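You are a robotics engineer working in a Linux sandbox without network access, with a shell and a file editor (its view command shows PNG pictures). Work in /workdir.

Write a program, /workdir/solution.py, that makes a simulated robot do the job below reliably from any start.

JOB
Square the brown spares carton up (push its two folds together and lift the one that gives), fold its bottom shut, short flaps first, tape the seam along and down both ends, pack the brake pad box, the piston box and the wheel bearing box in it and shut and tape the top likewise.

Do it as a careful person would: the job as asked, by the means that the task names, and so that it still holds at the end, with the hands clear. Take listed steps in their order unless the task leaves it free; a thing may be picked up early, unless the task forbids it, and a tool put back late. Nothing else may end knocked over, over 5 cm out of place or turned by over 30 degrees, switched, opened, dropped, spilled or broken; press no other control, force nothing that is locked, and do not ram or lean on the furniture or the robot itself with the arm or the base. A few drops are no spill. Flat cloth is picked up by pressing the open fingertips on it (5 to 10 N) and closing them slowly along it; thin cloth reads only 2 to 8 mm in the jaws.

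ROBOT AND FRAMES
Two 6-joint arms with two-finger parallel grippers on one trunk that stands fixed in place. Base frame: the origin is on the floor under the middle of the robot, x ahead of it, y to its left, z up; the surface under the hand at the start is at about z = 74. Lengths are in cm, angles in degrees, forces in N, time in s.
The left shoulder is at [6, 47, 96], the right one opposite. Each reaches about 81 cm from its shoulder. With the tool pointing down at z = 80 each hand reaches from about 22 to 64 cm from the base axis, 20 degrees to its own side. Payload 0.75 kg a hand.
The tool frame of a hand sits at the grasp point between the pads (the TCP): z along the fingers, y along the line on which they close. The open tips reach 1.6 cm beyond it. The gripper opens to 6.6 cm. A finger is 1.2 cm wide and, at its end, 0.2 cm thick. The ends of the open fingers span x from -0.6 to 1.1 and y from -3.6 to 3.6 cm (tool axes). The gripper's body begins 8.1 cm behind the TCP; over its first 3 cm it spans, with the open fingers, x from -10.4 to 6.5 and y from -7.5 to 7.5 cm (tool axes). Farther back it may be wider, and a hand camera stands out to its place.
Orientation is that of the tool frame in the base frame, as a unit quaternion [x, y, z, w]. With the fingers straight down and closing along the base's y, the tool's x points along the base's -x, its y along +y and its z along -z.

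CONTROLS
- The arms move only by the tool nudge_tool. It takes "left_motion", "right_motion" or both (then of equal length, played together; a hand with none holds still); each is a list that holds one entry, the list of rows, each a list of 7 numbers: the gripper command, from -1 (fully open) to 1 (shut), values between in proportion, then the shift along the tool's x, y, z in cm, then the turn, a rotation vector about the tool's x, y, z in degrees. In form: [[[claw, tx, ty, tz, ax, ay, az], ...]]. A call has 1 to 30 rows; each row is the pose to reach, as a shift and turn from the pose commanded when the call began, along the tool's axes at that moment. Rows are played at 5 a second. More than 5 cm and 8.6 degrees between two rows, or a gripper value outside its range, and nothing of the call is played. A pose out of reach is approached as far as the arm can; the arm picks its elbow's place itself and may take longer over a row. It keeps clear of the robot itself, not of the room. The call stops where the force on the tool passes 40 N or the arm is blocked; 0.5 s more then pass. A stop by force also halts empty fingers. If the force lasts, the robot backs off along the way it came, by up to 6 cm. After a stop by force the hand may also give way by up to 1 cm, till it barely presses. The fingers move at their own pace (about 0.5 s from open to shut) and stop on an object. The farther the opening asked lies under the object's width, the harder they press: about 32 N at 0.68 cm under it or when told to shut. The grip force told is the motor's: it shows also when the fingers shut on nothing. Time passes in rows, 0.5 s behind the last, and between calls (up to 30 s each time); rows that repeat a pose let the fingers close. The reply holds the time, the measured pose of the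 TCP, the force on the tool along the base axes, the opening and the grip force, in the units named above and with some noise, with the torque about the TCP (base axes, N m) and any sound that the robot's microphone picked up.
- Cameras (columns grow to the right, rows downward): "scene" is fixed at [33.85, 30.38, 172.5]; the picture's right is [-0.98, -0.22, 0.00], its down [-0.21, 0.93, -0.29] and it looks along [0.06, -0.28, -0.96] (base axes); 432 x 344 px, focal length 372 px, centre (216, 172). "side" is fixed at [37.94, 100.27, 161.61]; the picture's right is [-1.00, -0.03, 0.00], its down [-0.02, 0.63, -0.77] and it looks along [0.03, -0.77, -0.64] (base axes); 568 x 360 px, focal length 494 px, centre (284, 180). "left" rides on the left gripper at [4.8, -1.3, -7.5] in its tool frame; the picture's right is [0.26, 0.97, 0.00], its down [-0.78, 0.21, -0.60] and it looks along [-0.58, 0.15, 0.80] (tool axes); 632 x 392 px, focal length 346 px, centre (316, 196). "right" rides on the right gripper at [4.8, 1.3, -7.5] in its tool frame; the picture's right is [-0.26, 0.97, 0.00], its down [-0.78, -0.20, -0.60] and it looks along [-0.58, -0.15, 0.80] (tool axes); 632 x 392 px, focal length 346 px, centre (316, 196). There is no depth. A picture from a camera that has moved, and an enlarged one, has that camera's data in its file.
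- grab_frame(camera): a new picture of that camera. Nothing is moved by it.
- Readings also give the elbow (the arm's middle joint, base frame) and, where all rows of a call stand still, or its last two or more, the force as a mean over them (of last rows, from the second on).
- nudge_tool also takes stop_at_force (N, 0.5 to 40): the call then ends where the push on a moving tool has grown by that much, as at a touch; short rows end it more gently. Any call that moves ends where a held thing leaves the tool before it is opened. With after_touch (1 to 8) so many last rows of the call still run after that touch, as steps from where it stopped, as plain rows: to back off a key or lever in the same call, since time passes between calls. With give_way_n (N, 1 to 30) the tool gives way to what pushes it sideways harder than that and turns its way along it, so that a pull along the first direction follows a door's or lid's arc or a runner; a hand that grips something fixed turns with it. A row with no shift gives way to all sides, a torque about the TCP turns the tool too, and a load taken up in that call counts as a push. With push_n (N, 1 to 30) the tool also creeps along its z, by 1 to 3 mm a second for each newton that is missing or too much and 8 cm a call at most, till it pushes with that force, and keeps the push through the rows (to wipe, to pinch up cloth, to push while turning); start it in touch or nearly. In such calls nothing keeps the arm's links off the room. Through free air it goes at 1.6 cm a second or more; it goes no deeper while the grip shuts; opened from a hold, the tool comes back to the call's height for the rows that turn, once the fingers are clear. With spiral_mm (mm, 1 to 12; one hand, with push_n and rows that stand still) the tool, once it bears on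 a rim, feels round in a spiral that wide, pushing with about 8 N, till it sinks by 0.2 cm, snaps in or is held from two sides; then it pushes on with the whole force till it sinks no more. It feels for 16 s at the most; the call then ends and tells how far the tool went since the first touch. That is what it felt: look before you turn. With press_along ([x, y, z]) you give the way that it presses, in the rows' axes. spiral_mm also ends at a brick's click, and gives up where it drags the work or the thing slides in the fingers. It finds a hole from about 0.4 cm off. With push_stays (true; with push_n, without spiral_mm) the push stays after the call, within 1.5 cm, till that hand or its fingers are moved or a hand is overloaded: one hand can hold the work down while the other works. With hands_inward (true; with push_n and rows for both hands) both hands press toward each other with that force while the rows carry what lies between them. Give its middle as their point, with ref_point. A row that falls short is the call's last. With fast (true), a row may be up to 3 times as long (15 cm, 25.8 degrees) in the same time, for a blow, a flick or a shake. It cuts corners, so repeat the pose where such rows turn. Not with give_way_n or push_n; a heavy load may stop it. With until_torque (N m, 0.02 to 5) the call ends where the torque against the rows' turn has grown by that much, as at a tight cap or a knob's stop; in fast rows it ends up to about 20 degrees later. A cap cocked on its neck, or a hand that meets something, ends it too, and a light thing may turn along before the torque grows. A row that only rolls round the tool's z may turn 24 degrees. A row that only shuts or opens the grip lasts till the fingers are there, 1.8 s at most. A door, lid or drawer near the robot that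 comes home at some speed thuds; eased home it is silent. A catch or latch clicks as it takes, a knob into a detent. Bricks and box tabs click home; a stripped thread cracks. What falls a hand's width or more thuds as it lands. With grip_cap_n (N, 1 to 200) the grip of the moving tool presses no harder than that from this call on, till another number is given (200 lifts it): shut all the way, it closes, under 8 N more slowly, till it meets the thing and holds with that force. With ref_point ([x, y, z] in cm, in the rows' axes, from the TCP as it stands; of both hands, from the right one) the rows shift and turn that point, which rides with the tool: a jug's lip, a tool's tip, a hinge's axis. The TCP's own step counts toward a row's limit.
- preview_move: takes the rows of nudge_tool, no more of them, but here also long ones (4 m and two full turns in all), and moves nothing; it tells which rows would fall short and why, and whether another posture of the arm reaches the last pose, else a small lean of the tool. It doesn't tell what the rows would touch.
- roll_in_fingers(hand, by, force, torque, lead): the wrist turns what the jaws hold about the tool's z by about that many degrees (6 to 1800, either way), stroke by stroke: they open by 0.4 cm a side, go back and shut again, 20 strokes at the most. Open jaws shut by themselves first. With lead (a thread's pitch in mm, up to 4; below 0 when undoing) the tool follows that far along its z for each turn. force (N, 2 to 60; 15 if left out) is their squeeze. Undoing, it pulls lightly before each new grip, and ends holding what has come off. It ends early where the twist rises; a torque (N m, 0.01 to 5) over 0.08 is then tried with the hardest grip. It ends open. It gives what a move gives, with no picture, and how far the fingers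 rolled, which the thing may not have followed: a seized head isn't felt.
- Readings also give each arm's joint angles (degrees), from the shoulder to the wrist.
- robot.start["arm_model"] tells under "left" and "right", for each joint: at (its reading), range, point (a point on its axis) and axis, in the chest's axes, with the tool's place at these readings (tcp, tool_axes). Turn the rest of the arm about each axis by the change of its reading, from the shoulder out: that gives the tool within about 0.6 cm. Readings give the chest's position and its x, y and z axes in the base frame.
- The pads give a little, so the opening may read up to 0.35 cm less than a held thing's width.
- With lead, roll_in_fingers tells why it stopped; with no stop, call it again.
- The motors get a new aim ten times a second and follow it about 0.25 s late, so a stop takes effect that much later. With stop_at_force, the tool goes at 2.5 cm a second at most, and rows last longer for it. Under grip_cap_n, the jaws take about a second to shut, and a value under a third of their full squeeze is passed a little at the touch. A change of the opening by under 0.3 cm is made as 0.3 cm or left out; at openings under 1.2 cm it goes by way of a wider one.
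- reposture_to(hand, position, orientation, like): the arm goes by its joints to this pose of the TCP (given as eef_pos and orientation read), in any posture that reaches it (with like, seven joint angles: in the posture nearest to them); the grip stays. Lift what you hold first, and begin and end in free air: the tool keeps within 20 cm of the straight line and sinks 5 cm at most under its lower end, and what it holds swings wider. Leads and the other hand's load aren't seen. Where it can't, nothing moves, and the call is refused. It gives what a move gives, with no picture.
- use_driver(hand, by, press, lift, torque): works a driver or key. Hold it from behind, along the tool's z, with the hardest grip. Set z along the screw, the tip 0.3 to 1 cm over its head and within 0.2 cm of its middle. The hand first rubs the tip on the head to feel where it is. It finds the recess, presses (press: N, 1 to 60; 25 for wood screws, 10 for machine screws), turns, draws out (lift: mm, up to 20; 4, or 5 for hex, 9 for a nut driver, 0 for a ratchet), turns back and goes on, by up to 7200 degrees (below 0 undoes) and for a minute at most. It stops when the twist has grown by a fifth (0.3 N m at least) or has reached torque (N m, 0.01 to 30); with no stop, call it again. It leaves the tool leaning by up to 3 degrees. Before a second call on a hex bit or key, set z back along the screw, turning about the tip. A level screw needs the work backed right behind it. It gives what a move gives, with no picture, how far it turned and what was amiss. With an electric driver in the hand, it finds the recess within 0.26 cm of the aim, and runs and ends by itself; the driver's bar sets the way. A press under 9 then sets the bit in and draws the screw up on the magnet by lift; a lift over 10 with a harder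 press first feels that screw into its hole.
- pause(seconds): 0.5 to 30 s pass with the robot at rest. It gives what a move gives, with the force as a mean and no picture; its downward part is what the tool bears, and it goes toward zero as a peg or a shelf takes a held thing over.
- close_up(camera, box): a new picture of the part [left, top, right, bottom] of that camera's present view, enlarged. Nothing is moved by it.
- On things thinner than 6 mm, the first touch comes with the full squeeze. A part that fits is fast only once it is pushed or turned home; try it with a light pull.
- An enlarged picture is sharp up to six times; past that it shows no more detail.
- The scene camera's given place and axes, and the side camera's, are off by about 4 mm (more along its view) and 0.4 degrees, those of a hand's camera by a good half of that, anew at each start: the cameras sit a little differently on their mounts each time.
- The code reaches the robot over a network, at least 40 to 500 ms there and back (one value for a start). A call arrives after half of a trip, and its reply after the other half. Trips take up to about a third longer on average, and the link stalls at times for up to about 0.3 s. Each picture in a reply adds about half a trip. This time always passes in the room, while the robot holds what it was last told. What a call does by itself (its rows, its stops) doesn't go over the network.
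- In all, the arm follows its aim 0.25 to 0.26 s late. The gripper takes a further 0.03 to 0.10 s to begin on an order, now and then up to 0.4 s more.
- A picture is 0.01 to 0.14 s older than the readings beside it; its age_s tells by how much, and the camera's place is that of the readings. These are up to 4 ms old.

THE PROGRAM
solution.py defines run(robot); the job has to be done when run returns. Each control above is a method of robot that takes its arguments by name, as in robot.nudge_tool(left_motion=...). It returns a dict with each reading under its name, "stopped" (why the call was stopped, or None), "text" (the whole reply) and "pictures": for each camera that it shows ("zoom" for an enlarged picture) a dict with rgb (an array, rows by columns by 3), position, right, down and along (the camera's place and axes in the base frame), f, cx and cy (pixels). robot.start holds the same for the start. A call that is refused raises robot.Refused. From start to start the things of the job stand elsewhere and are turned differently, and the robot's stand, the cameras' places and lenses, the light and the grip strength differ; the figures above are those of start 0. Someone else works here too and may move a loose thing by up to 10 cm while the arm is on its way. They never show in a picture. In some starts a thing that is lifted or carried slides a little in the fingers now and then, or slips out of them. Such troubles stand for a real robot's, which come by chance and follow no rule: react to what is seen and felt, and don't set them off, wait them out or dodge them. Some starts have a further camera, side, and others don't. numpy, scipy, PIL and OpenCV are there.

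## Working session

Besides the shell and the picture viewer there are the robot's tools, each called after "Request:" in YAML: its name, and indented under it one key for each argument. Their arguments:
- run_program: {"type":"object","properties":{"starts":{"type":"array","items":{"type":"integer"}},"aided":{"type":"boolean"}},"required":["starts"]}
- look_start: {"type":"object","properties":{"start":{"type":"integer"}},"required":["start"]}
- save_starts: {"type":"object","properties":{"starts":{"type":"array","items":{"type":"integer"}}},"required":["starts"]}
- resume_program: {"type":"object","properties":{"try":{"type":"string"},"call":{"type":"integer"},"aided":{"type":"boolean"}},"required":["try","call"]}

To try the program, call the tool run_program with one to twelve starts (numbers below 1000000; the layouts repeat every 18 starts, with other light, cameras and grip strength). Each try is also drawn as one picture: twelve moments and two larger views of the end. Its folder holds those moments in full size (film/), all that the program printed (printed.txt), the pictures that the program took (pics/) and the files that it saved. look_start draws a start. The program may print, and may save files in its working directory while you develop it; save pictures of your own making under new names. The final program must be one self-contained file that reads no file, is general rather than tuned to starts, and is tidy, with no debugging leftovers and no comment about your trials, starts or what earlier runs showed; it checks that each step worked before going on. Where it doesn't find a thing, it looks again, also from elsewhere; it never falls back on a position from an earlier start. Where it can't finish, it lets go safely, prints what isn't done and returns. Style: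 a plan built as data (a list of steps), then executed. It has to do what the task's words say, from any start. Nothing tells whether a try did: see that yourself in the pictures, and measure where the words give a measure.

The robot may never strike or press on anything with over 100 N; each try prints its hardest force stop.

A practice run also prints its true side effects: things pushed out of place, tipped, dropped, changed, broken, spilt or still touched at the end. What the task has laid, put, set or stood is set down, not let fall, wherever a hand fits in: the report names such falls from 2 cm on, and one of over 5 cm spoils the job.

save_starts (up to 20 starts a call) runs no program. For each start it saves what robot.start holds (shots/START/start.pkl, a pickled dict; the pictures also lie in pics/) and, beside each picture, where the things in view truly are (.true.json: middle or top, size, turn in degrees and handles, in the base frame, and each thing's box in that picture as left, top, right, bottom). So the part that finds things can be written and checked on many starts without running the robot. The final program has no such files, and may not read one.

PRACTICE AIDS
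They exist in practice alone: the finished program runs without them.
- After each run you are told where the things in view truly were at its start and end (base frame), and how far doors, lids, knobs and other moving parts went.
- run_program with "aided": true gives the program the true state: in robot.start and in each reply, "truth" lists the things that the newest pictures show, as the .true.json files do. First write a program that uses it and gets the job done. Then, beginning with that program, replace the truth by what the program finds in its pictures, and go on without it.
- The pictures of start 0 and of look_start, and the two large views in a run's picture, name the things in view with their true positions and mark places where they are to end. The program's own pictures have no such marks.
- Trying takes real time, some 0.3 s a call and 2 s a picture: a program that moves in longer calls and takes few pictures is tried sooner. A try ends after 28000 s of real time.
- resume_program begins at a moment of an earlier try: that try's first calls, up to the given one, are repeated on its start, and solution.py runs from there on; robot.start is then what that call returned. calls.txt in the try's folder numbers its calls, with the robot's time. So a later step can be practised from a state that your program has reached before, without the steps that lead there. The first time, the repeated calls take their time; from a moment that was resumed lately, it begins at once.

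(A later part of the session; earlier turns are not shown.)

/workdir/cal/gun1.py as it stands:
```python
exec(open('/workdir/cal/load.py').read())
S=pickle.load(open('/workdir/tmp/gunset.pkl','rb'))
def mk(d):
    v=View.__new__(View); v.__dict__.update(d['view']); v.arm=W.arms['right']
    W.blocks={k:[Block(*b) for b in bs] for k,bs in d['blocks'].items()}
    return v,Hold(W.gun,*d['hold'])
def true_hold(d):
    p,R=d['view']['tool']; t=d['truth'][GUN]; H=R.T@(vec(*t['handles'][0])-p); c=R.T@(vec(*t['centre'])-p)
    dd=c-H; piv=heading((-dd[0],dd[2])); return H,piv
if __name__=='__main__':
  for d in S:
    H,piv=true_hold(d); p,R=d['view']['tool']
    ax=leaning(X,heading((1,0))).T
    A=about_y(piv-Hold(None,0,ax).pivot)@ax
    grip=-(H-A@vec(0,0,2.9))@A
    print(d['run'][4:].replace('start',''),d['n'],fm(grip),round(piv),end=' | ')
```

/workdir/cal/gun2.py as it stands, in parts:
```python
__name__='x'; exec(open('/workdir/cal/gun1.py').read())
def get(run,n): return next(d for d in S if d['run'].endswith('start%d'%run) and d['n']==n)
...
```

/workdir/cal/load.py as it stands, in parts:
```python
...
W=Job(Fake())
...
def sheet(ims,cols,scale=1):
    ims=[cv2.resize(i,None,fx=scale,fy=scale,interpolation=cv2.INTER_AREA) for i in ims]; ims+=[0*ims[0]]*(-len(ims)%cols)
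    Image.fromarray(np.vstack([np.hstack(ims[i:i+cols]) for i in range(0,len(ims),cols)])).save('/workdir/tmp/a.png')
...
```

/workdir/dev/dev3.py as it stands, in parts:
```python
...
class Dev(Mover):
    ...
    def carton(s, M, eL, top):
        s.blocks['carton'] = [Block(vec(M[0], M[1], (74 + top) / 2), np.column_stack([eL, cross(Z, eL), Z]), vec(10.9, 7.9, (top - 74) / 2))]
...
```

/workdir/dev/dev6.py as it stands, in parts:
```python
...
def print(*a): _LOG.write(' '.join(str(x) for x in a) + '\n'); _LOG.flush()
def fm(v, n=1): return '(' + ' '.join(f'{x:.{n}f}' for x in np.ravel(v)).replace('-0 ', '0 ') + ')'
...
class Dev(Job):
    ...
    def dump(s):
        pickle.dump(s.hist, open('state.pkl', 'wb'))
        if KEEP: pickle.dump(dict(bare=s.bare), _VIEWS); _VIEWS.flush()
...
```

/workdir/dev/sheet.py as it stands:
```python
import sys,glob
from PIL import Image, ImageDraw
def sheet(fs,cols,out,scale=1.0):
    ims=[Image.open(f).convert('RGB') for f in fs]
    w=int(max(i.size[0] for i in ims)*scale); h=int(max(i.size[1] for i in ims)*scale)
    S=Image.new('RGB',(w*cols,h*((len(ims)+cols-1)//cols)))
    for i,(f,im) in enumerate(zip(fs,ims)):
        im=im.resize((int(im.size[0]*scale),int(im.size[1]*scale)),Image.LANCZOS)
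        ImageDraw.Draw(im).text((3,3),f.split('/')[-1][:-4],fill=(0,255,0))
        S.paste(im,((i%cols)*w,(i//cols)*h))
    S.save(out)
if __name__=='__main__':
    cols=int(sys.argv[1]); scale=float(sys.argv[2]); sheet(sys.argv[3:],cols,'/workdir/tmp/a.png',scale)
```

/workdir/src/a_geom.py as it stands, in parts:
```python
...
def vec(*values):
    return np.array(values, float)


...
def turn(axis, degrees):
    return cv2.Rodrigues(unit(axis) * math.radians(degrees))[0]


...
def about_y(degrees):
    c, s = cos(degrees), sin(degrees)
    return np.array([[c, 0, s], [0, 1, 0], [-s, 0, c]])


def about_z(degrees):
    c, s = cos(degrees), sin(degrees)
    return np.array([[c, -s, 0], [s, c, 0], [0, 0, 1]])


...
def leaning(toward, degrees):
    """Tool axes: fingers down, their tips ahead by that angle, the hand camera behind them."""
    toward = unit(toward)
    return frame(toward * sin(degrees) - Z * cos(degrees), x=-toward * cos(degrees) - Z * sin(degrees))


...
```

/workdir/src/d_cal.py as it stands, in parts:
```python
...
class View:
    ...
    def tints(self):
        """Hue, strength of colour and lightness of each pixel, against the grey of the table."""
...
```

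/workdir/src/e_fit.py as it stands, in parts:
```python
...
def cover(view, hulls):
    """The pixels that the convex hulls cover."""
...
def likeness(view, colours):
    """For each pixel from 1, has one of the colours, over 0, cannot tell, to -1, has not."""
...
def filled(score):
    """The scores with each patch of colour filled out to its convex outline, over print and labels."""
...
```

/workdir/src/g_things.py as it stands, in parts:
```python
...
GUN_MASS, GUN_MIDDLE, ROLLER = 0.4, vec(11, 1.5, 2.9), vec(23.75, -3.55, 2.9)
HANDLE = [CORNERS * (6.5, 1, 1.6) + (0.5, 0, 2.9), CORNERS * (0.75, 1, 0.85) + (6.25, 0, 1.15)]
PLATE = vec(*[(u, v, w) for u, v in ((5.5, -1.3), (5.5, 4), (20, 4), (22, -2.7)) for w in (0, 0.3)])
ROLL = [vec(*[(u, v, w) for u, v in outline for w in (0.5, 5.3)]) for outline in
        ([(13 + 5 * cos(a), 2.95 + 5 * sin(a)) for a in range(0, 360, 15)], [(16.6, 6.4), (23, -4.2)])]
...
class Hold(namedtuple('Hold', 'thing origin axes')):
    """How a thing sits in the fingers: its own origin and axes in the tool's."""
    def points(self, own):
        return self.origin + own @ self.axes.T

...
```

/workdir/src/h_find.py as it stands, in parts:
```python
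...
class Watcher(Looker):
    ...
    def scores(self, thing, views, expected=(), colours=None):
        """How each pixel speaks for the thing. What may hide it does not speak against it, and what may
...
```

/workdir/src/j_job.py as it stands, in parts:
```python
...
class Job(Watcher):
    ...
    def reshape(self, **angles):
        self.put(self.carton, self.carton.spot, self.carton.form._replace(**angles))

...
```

View /workdir/tmp/a.png

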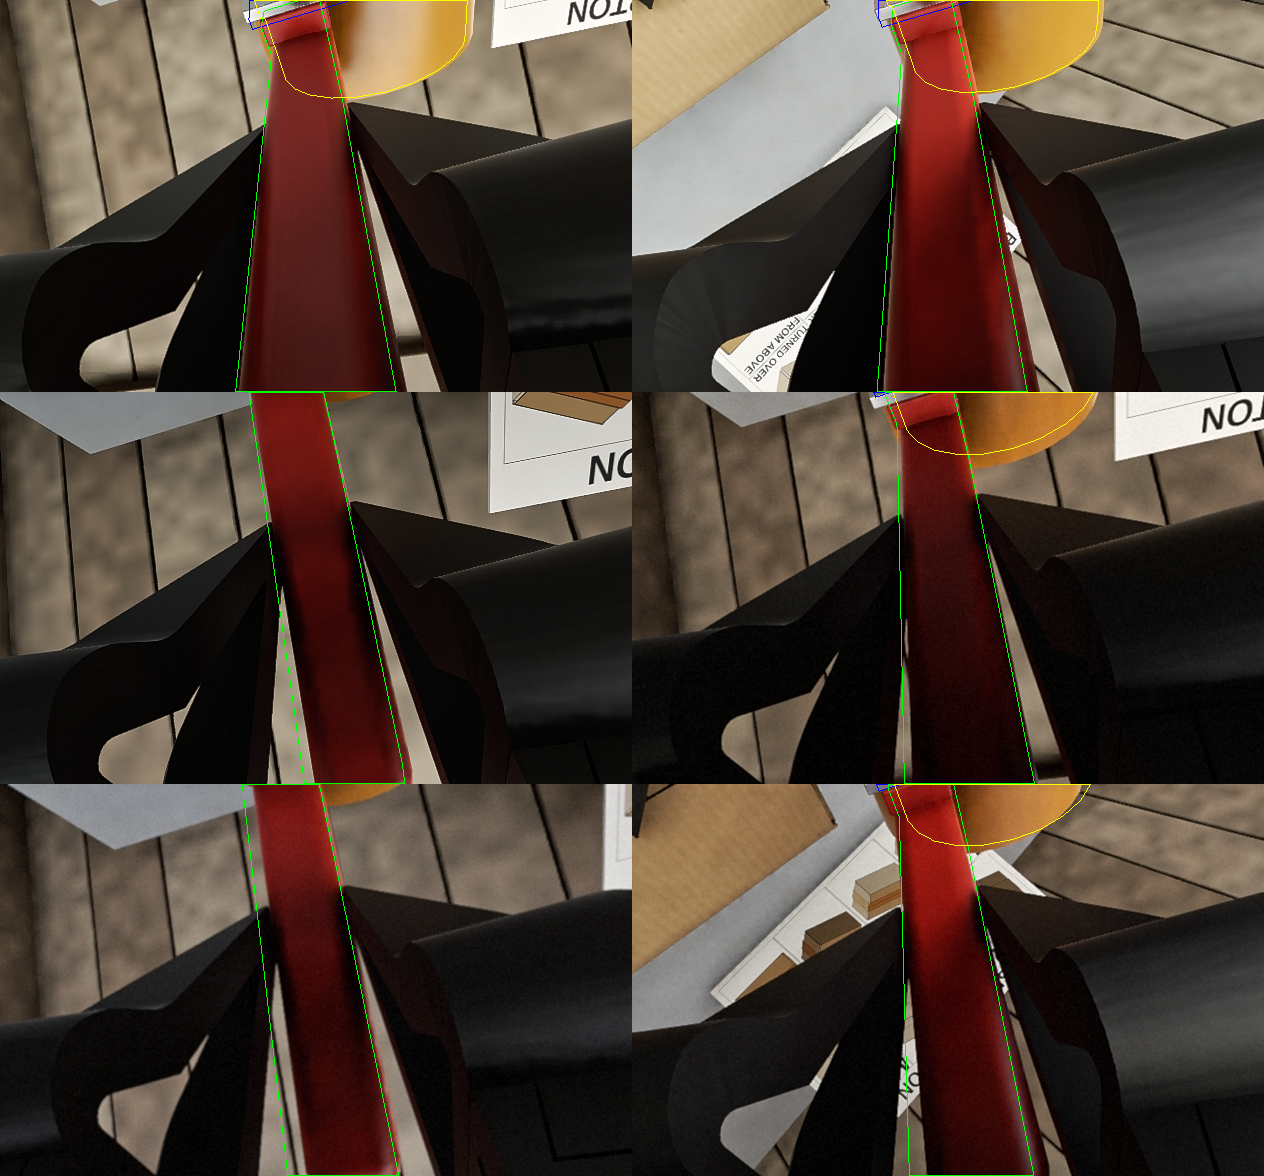

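```bash
cd /workdir; cat > cal/gun3.py <<'E'
__name__='x'; exec(open('/workdir/cal/gun1.py').read())
from scipy.optimize import least_squares
ax0=leaning(X,0).T; p0=Hold(None,0,ax0).pivot
def axes(piv): return about_y(piv-p0)@ax0
D=[]; ep=-1; last=None
for d in S:
    if last is None or d['run']!=last['run'] or d['n']!=last['n']+1: ep+=1
    last=d; H,piv=true_hold(d); D.append((ep,H,piv,d['view']['tool'][1],d['run'],d['n'],d['hold']))
runs=sorted({x[4] for x in D})
def res(v):
    P=vec(v[0],0,v[1]); o=[]
    for ep_,H,piv,R,run,n,h in D:
        g=vec(v[2+2*ep_],0,v[3+2*ep_]); k=2+2*(ep+1)+3*runs.index(run); off=v[k:k+3]
        o+=list((P+axes(piv)@g+R.T@off-H))
    o+=list(0.05*v[2+2*(ep+1):])
    return np.array(o)
r=least_squares(res,np.zeros(2+2*(ep+1)+3*len(runs))); v=r.x
print('P',v[:2]); G_=v[2:2+2*(ep+1)].reshape(-1,2); print('g mean',G_.mean(0),'sd',G_.std(0),G_.min(0),G_.max(0))
e=res(v)[:3*len(D)].reshape(-1,3); print('res sd',e.std(0),np.abs(e).max(0))
off=v[2+2*(ep+1):].reshape(-1,3); print('off',off.mean(0),off.std(0))
pickle.dump({r_:o for r_,o in zip(runs,off)},open('/workdir/tmp/gunoff.pkl','wb'))
# nominal hold before first fit
for ep_,H,piv,R,run,n,h in D[:0]: pass
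first=[x for i,x in enumerate(D) if i==0 or D[i-1][0]!=x[0]]
print([fm(-(x[6][0]-vec(v[0],0,v[1]))@x[6][1]) for x in first[:8]])
E
python3 cal/gun3.py
```

```text
P [1.24 0.92]
g mean [-1.28  1.68] sd [0.29 0.39] [-1.96  0.73] [-0.53  2.65]
res sd [0.1  0.06 0.16] [0.39 0.24 0.59]
off [ 0.31 -0.09 -0.15] [0.57 0.27 0.18]
['(1.4 0.0 1.6)', '(1.6 0.0 1.7)', '(1.7 0.0 1.4)', '(1.8 0.0 1.6)', '(1.8 0.0 1.6)', '(1.5 0.0 1.5)', '(1.6 0.0 1.5)', '(1.6 0.0 1.8)']
```

```bash
cd /workdir; cat > cal/gun4.py <<'E'
__name__='x'; exec(open('/workdir/cal/gun1.py').read())
import re
ax0=leaning(X,0).T; p0=Hold(None,0,ax0).pivot
def axes(piv): return about_y(piv-p0)@ax0
OFF={}
for r in {d['run'] for d in S}:
    src='115_start11' if r.startswith('117') else r
    e=np.array(re.findall(r'ok carton.*? err\((\S+) (\S+) ',open(f'/workdir/runs/{src}/log.txt').read()),float); OFF[r]=np.r_[np.median(e,0),0]
PIN=vec(1.2,0,0.9)
def truth_hold(d):
    H,piv=true_hold(d); H=H+d['view']['tool'][1].T@OFF[d['run']]; A=axes(piv); return Hold(W.gun,H-A@vec(0,0,2.9),A)
def pin(h): return (PIN-h.origin)@h.axes
def hold_at(g,piv): A=axes(piv); return Hold(W.gun,PIN-A@g,A)
class PFit(Fit):
    def __init__(s,scores,masks,guess,steps,cost): s.cost=cost; super().__init__(scores,masks,guess,steps)
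    def merit(s,v): return super().merit(v)-s.cost(v)
def fit(d,g0,k,fill,kg=0,shadow=2/3):
    v,h=mk(d); p,R=v.tool
    def placed(hulls,x=0,z=0,piv=h.pivot,give=0):
        hh=hold_at(g0+(x,0,z),piv); return [p+hh.points(hull)@(R@turn(X,give)).T for hull in hulls]
    def masks(*values):
        plate,handle,roll=(cover(v,placed(hulls,*values)) for hulls in ([PLATE],HANDLE,ROLL))
        return [np.uint8(handle>plate),np.uint8(roll>plate|handle)]
    red=np.minimum(likeness(v,['red']),np.clip((v.tints[2]-0.2)*20,-1,1)); red[int(len(red)*shadow):]=0
    tape=W.scores(W.gun,[v],placed(ROLL),['tape'])[0]
    if fill==1: tape=filled(tape)
    if fill==2: tape[(tape<0)&(v.tints[2]>1.1)]=0
    if fill==3: tape=likeness(v,['tape']); tape[(tape<0)&(v.tints[2]>1.1)]=0
    f=max((PFit([red,tape],masks,(0,0,h.pivot+s,0),(.3,.3,3,1),lambda q:k*(q[0]**2+q[1]**2)+kg*q[3]**2) for s in (0,-9,9)),key=lambda f:f.best)
    return hold_at(g0+(f.values[0],0,f.values[1]),f.values[2]),f
def bench(*a,**kw):
    E=[]
    for i,d in enumerate(S):
        t=truth_hold(d)
        if t.pivot<98 or i%STEP: continue
        h,f=fit(d,*a,**kw); e=(h.points(ROLLER)-t.points(ROLLER))@t.axes; E.append((e[0],e[2],h.pivot-t.pivot,t.pivot,f.misfit,i,*f.values[[0,1,3]]))
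    E=np.array(E); o=''
    for lo,hi in ((98,113),(113,140)):
        s=E[(E[:,3]>=lo)&(E[:,3]<hi)]; o+=f' | n{len(s)} u {s[:,0].mean():.2f}±{s[:,0].std():.2f} mx{np.abs(s[:,0]).max():.1f} w {s[:,1].mean():.2f}±{s[:,1].std():.2f} mx{np.abs(s[:,1]).max():.1f} piv {s[:,2].mean():.1f}±{s[:,2].std():.1f}'
    print(a[1:],kw,o,'mis',fm(np.percentile(E[:,4],[50,95,100]),2),flush=True); return E
STEP=1
E
cat > tmp/t.py <<'E'
exec(open('/workdir/cal/gun4.py').read())
g=np.array([pin(truth_hold(d)) for d in S]); print(g.mean(0),g.std(0),g.min(0),g.max(0))
g0=g.mean(0)*(1,0,1); STEP=2; t=time.time()
bench(g0,0,0); print(time.time()-t); bench(g0,1000,0); bench(g0,1000,2); bench(g0,1e5,2)
E
python3 tmp/t.py
```

```text
[0.99 0.02 0.88] [0.31 0.14 0.34] [ 0.12 -0.33  0.03] [1.68 0.27 1.57]
(0, 0) {}  | n50 u -0.05±0.80 mx3.6 w 0.11±1.11 mx4.7 piv -0.2±2.7 | n26 u -0.26±0.32 mx0.8 w -0.04±1.60 mx7.3 piv 0.8±4.3 mis (0.10 0.18 0.19)
17.335198402404785
(1000, 0) {}  | n50 u -0.12±0.29 mx0.7 w 0.29±1.42 mx8.4 piv -0.6±3.7 | n26 u -0.29±0.34 mx1.1 w 0.13±1.83 mx8.3 piv 0.1±4.8 mis (0.10 0.19 0.21)
(1000, 2) {}  | n50 u -0.12±0.28 mx0.7 w 0.44±0.74 mx1.7 piv -1.0±2.1 | n26 u -0.30±0.34 mx1.1 w 0.17±1.82 mx8.3 piv -0.0±4.8 mis (0.10 0.18 0.20)
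(100000.0, 2) {}  | n50 u -0.10±0.33 mx0.8 w 0.79±0.86 mx2.6 piv -2.1±2.6 | n26 u -0.26±0.30 mx0.8 w 0.75±0.90 mx1.9 piv -2.0±2.3 mis (0.11 0.21 0.24)
```

```bash
cd /workdir; python3 dev/sheet.py 3 0.95 runs/118_start19/m12wall.png runs/118_start24/m28wall.png runs/118_start21/m12wall.png runs/118_start26/m12wall.png runs/118_start32/m12wall.png runs/118_start27/m12wall.png; python3 -c "
from PIL import Image; print(Image.open('/workdir/tmp/a.png').size)"
```

```text
(1230, 652)
```

View /workdir/tmp/a.png

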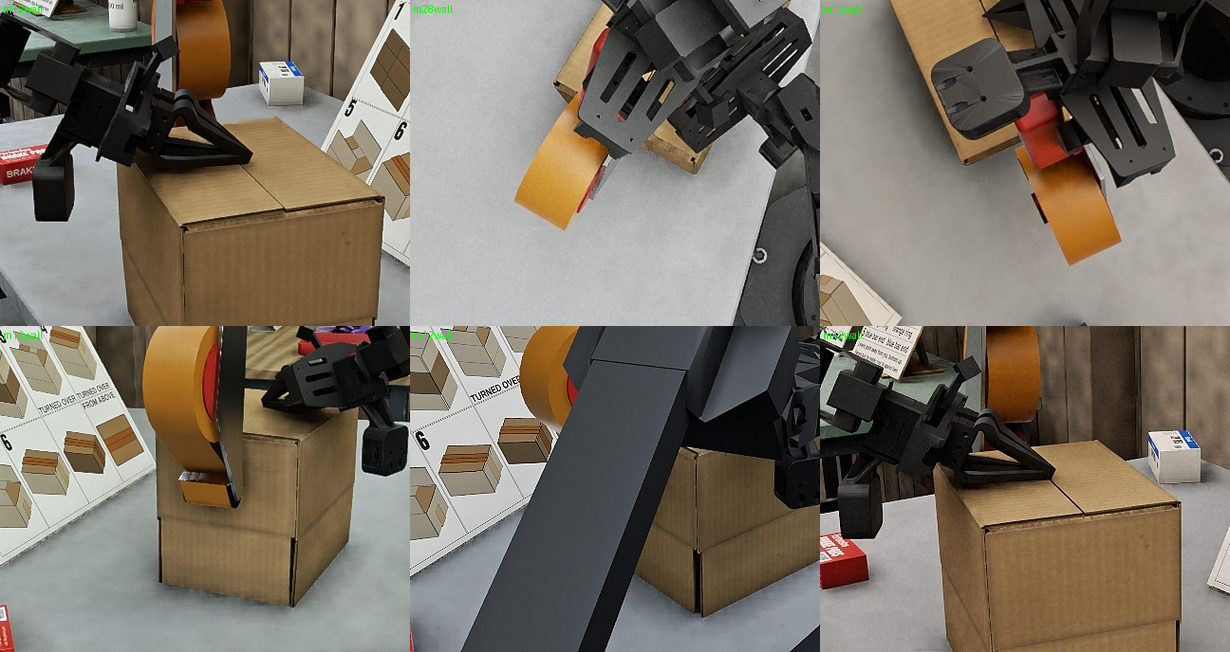

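```bash
cd /workdir; cat > tmp/t.py <<'E'
exec(open('/workdir/cal/gun4.py').read())
ims=[]
for i in (11,40,76,101,130,160):
    d=S[i]; v,h=mk(d); p,R=v.tool; t=truth_hold(d); hh,f=fit(d,vec(1,0,.9),1000,2)
    e=(hh.points(ROLLER)-t.points(ROLLER))@t.axes; print(d['run'],d['n'],fm(e),fm(f.values),round(t.pivot),fm(pin(t)))
    m=f.masks(*f.values); img=np.uint8(255*(v.rgb/255)**0.5); sc=np.uint8(np.dstack([127*(1+f.scores[0]),127*(1+f.scores[1]),0*f.scores[0]+60]))
    for im in (img,sc):
        for mm,col in zip(m,((0,255,255),(0,0,255))): cv2.drawContours(im,cv2.findContours(mm,cv2.RETR_LIST,cv2.CHAIN_APPROX_NONE)[0],-1,col,1)
        ims.append(im[:,190:510])
sheet(ims,4,1)
E
python3 tmp/t.py
```

```text
115_start1 98 (-0.1 0.1 1.7) (0.3 -0.4 105.1 -0.1) 109 (1.4 0.1 0.7)
115_start13 117 (-0.4 -0.3 0.1) (0.0 -0.0 113.4 0.9) 115 (0.7 -0.3 0.5)
118_start18 64 (0.2 0.1 -0.2) (0.1 0.2 88.8 -0.6) 87 (1.3 0.1 1.5)
118_start21 67 (-0.3 -0.1 1.1) (0.2 -0.0 103.6 0.7) 106 (1.0 -0.1 0.8)
118_start24 64 (-0.0 0.1 -0.5) (-0.0 -0.3 112.9 -0.6) 110 (0.9 0.1 1.1)
118_start32 64 (0.1 -0.2 1.8) (0.0 -0.0 115.8 -0.3) 120 (1.3 -0.2 0.9)
```

View /workdir/tmp/a.png

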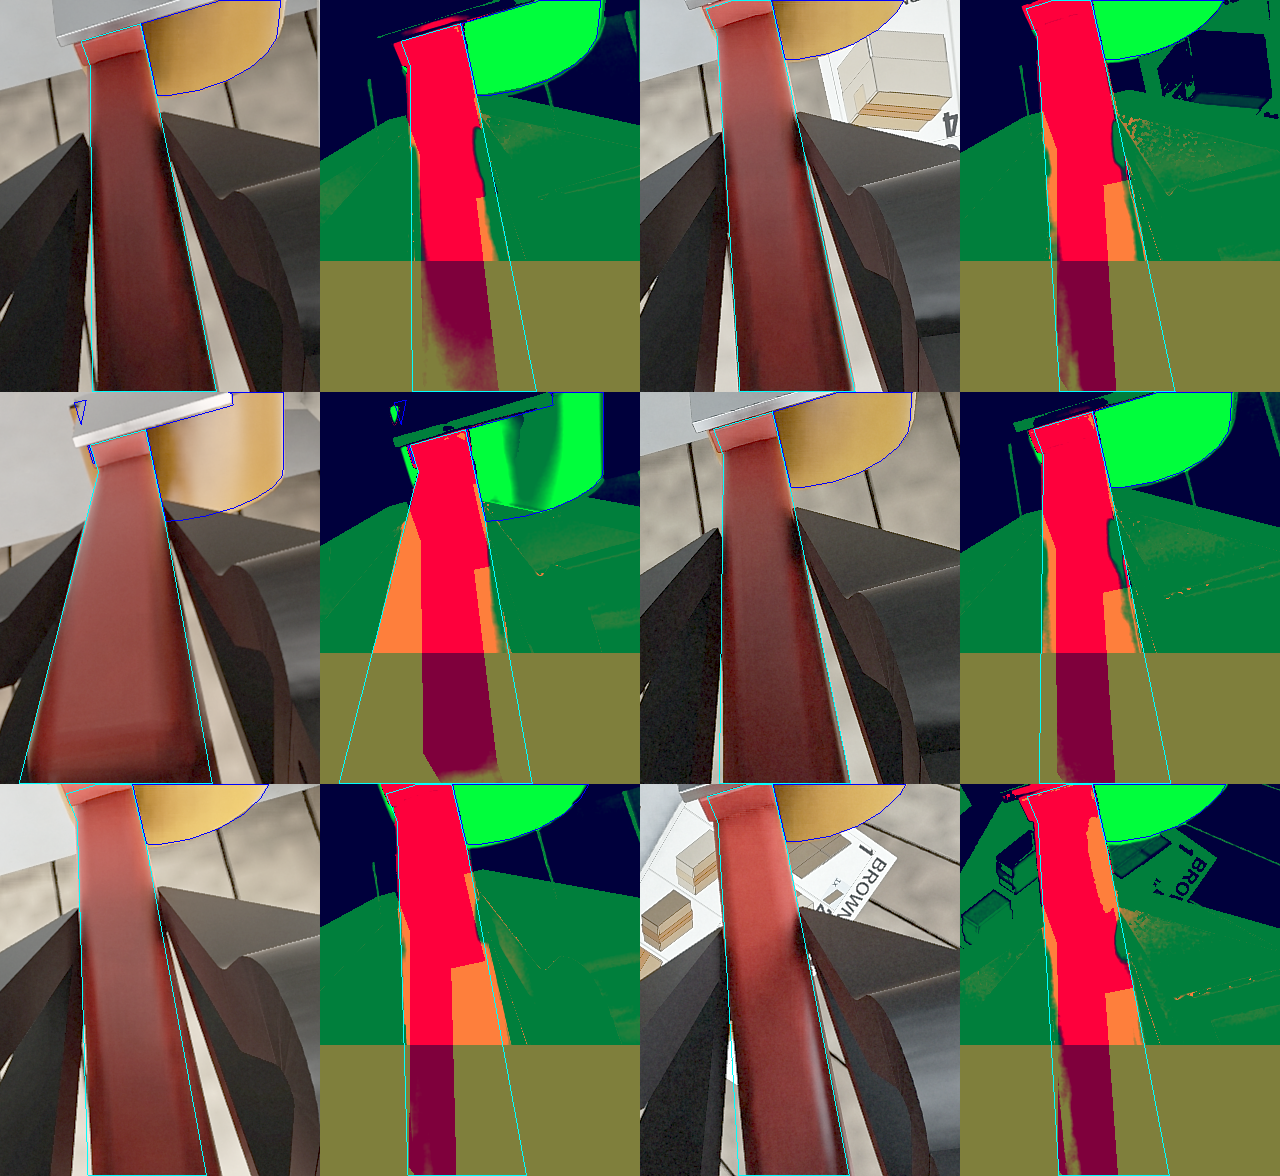

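```bash
cd /workdir; cat > tmp/t.py <<'E'
exec(open('/workdir/cal/gun4.py').read())
ims=[]
def get(run,n): return next(d for d in S if d['run'].endswith('start%d'%run) and d['n']==n)
for d in (S[11],get(19,60),S[101],S[160],get(20,123),get(24,108),get(26,109),get(23,130)):
    v,h=mk(d); rgb=cv2.GaussianBlur(np.float32(v.rgb),(0,0),1)
    r,g,b=np.moveaxis(rgb,-1,0); red=(r-(g+b)/2)/(r+g+b+12)
    ims+=[np.uint8(255*(v.rgb/255)**0.45)[:,210:470],cv2.applyColorMap(np.uint8(np.clip(red*400,0,255)),cv2.COLORMAP_JET)[:,210:470,::-1]]
sheet(ims,8,0.62)
E
python3 tmp/t.py
```

```text
(no output)
```

View /workdir/tmp/a.png

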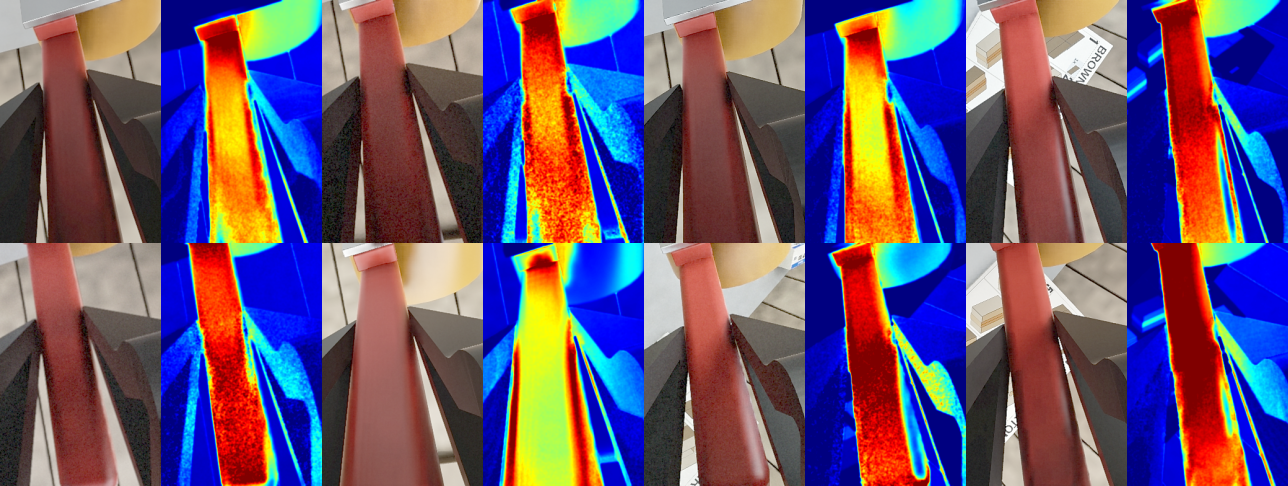

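```bash
cd /workdir; cat >> cal/gun4.py <<'E'
CACHE={}
def prep(i):
    if i not in CACHE:
        d=S[i]; v,h=mk(d); x0,x1=190,520
        rgb=cv2.GaussianBlur(np.float32(v.rgb),(0,0),1); r,g,b=np.moveaxis(rgb,-1,0); tot=r+g+b+12
        CACHE[i]=(r-g)/tot,(g-b)/tot,likeness(v,['tape']),v.tints[2]
        v.__dict__.pop('tints')
    return CACHE[i]
def fit2(i,g0,k=300,thr=0.2,ky=0,kg=0,hw=1.0,top=1.6,fill=1,wr=1,butt=-6,tw=0):
    d=S[i]; v,h=mk(d); p,R=v.tool; rr,yy,tape,light=prep(i)
    HD=[vec(*[(u,a*hw,2.9+b*top) for u in (butt,7) for a in (-1,1) for b in (-1,1)]),HANDLE[1]]
    def placed(hulls,x=0,z=0,piv=h.pivot,give=0,y=0,twist=0):
        hh=hold_at(g0+(x,y,z),piv); M=(R@turn(X,give)@about_z(twist)).T; return [p+hh.points(hull)@M for hull in hulls]
    def masks(*values):
        plate,handle,roll=(cover(v,placed(hulls,*values)) for hulls in ([PLATE],HD,ROLL))
        return [np.uint8(handle>plate),np.uint8(roll>plate|handle)]
    red=np.clip((rr-np.maximum(yy,0)*1.0-thr)*12,-1,1)
    tape=tape.copy(); tape[(tape<0)&(light>1.1)]=0
    if fill: red=cv2.morphologyEx(red,cv2.MORPH_CLOSE,np.ones((1,fill)))
    n=4+(ky>0)+(tw>0)
    def cost(q): return k*(q[0]**2+q[1]**2)+kg*q[3]**2+(ky*q[4]**2 if ky else 0)+(tw*q[5]**2 if tw else 0)
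    f=max((PFit([red,tape*np.float32(wr)],masks,(0,0,h.pivot+s,0,0,0)[:n],(.3,.3,3,1,.1,1)[:n],cost) for s in (0,-9,9)),key=lambda f:f.best)
    return hold_at(g0+(f.values[0],0,f.values[1]),f.values[2]),f
def bench2(**kw):
    E=[]
    for i,d in enumerate(S):
        t=truth_hold(d)
        if t.pivot<98 or i%STEP: continue
        h,f=fit2(i,vec(1,0,.9),**kw); e=(h.points(ROLLER)-t.points(ROLLER))@t.axes; E.append((e[0],e[2],h.pivot-t.pivot,t.pivot,f.misfit,i,*f.values[[0,1,3]]))
    E=np.array(E); o=''
    for lo,hi in ((98,113),(113,140)):
        s=E[(E[:,3]>=lo)&(E[:,3]<hi)]; o+=f' | u {s[:,0].mean():.2f}±{s[:,0].std():.2f} w {s[:,1].mean():.2f}±{s[:,1].std():.2f} mx{np.abs(s[:,1]-s[:,1].mean()).max():.1f} piv {s[:,2].mean():.1f}±{s[:,2].std():.1f}'
    print(kw,o,'mis',fm(np.percentile(E[:,4],[50,100]),2),'v',fm(E[:,6:].mean(0)),flush=True); return E
E
cat > tmp/t.py <<'E'
exec(open('/workdir/cal/gun4.py').read())
STEP=2
for kw in (dict(),dict(thr=.14),dict(k=1500),dict(ky=1000),dict(ky=1000,k=1500),dict(ky=1000,k=1500,tw=10),dict(ky=1000,k=1500,thr=.14),dict(k=5000,wr=3)): bench2(**kw)
E
python3 tmp/t.py
```

```text
{}  | u -0.18±0.35 w 0.32±0.51 mx1.4 piv -0.6±1.5 | u -0.29±0.29 w 0.52±0.40 mx1.0 piv -0.8±1.1 mis (0.05 0.14) v (0.1 -0.2 0.3)
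{'thr': 0.14}  | u -0.19±0.33 w 0.37±0.63 mx1.7 piv -0.9±2.0 | u -0.38±0.27 w 0.33±0.38 mx0.8 piv -0.5±1.0 mis (0.06 0.16) v (0.2 -0.1 0.2)
{'k': 1500}  | u -0.11±0.29 w 0.47±0.61 mx1.6 piv -1.0±1.7 | u -0.27±0.29 w 0.59±0.50 mx1.0 piv -1.1±1.2 mis (0.05 0.14) v (0.1 -0.2 0.3)
{'ky': 1000}  | u -0.17±0.30 w 0.37±0.35 mx0.8 piv -0.8±0.7 | u -0.23±0.23 w 0.55±0.40 mx0.8 piv -0.7±0.9 mis (0.04 0.08) v (0.1 -0.2 0.2)
{'ky': 1000, 'k': 1500}  | u -0.12±0.29 w 0.49±0.41 mx1.0 piv -1.1±0.9 | u -0.27±0.26 w 0.56±0.62 mx1.2 piv -0.9±1.5 mis (0.04 0.08) v (0.1 -0.2 0.3)
{'ky': 1000, 'k': 1500, 'tw': 10}  | u -0.14±0.30 w 0.46±0.41 mx1.0 piv -1.3±0.9 | u -0.30±0.27 w 0.40±0.53 mx1.1 piv -0.8±1.1 mis (0.03 0.07) v (0.1 -0.1 0.9)
{'ky': 1000, 'k': 1500, 'thr': 0.14}  | u -0.14±0.29 w 0.68±0.39 mx0.8 piv -1.9±1.1 | u -0.33±0.26 w 0.55±0.66 mx1.4 piv -1.1±1.5 mis (0.05 0.09) v (0.1 -0.1 0.3)
{'k': 5000, 'wr': 3}  | u -0.11±0.30 w 0.66±0.87 mx4.4 piv -1.6±2.4 | u -0.28±0.29 w 0.76±0.65 mx1.2 piv -1.7±1.5 mis (0.05 0.22) v (0.0 -0.1 0.2)
```

```bash
cd /workdir; cat > tmp/t.py <<'E'
exec(open('/workdir/cal/gun4.py').read())
STEP=1; import sys
for kw in eval(sys.argv[1]): bench2(**kw)
E
python3 tmp/t.py "dict(ky=1000),dict(ky=1,k=300),dict(ky=300,k=100),dict(ky=300,thr=.25)" > tmp/o1 & python3 tmp/t.py "dict(ky=300,hw=1.04),dict(ky=300,fill=15),dict(ky=300,wr=.5),dict(ky=300,tw=5)" > tmp/o2; wait; cat tmp/o1 tmp/o2
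```

```text
{'ky': 1000}  | u -0.18±0.29 w 0.33±0.44 mx1.8 piv -0.7±1.0 | u -0.18±0.25 w 0.54±0.38 mx0.8 piv -0.7±0.9 mis (0.04 0.09) v (0.2 -0.2 0.3)
{'ky': 1, 'k': 300}  | u -0.17±0.29 w 0.35±0.45 mx1.7 piv -0.7±1.0 | u -0.18±0.24 w 0.53±0.37 mx0.8 piv -0.7±0.9 mis (0.04 0.09) v (0.1 -0.2 0.3)
{'ky': 300, 'k': 100}  | u -0.21±0.30 w 0.28±0.44 mx1.8 piv -0.6±1.0 | u -0.19±0.24 w 0.49±0.31 mx0.7 piv -0.6±0.7 mis (0.04 0.09) v (0.2 -0.2 0.3)
{'ky': 300, 'thr': 0.25}  | u -0.12±0.28 w 0.32±0.45 mx1.6 piv -0.5±1.0 | u -0.08±0.24 w 0.66±0.36 mx0.9 piv -0.8±0.9 mis (0.04 0.12) v (0.1 -0.3 0.3)
{'ky': 300, 'hw': 1.04}  | u -0.07±0.27 w 0.24±0.48 mx1.8 piv -0.0±1.1 | u -0.03±0.25 w 0.58±0.41 mx1.0 piv -0.2±1.0 mis (0.06 0.11) v (0.1 -0.4 0.2)
{'ky': 300, 'fill': 15}  | u -0.19±0.31 w 0.46±0.54 mx2.3 piv -1.2±1.3 | u -0.25±0.26 w 0.46±0.42 mx1.0 piv -0.7±1.1 mis (0.06 0.13) v (0.2 -0.1 0.2)
{'ky': 300, 'wr': 0.5}  | u -0.09±0.27 w 0.06±0.50 mx1.7 piv 0.0±1.1 | u -0.12±0.26 w 0.35±0.33 mx0.8 piv -0.2±0.8 mis (0.04 0.09) v (0.1 -0.2 0.3)
{'ky': 300, 'tw': 5}  | u -0.25±0.29 w 0.22±0.46 mx1.8 piv -0.8±1.0 | u -0.26±0.23 w 0.30±0.32 mx0.8 piv -0.4±0.8 mis (0.03 0.09) v (0.2 -0.0 1.0)
```

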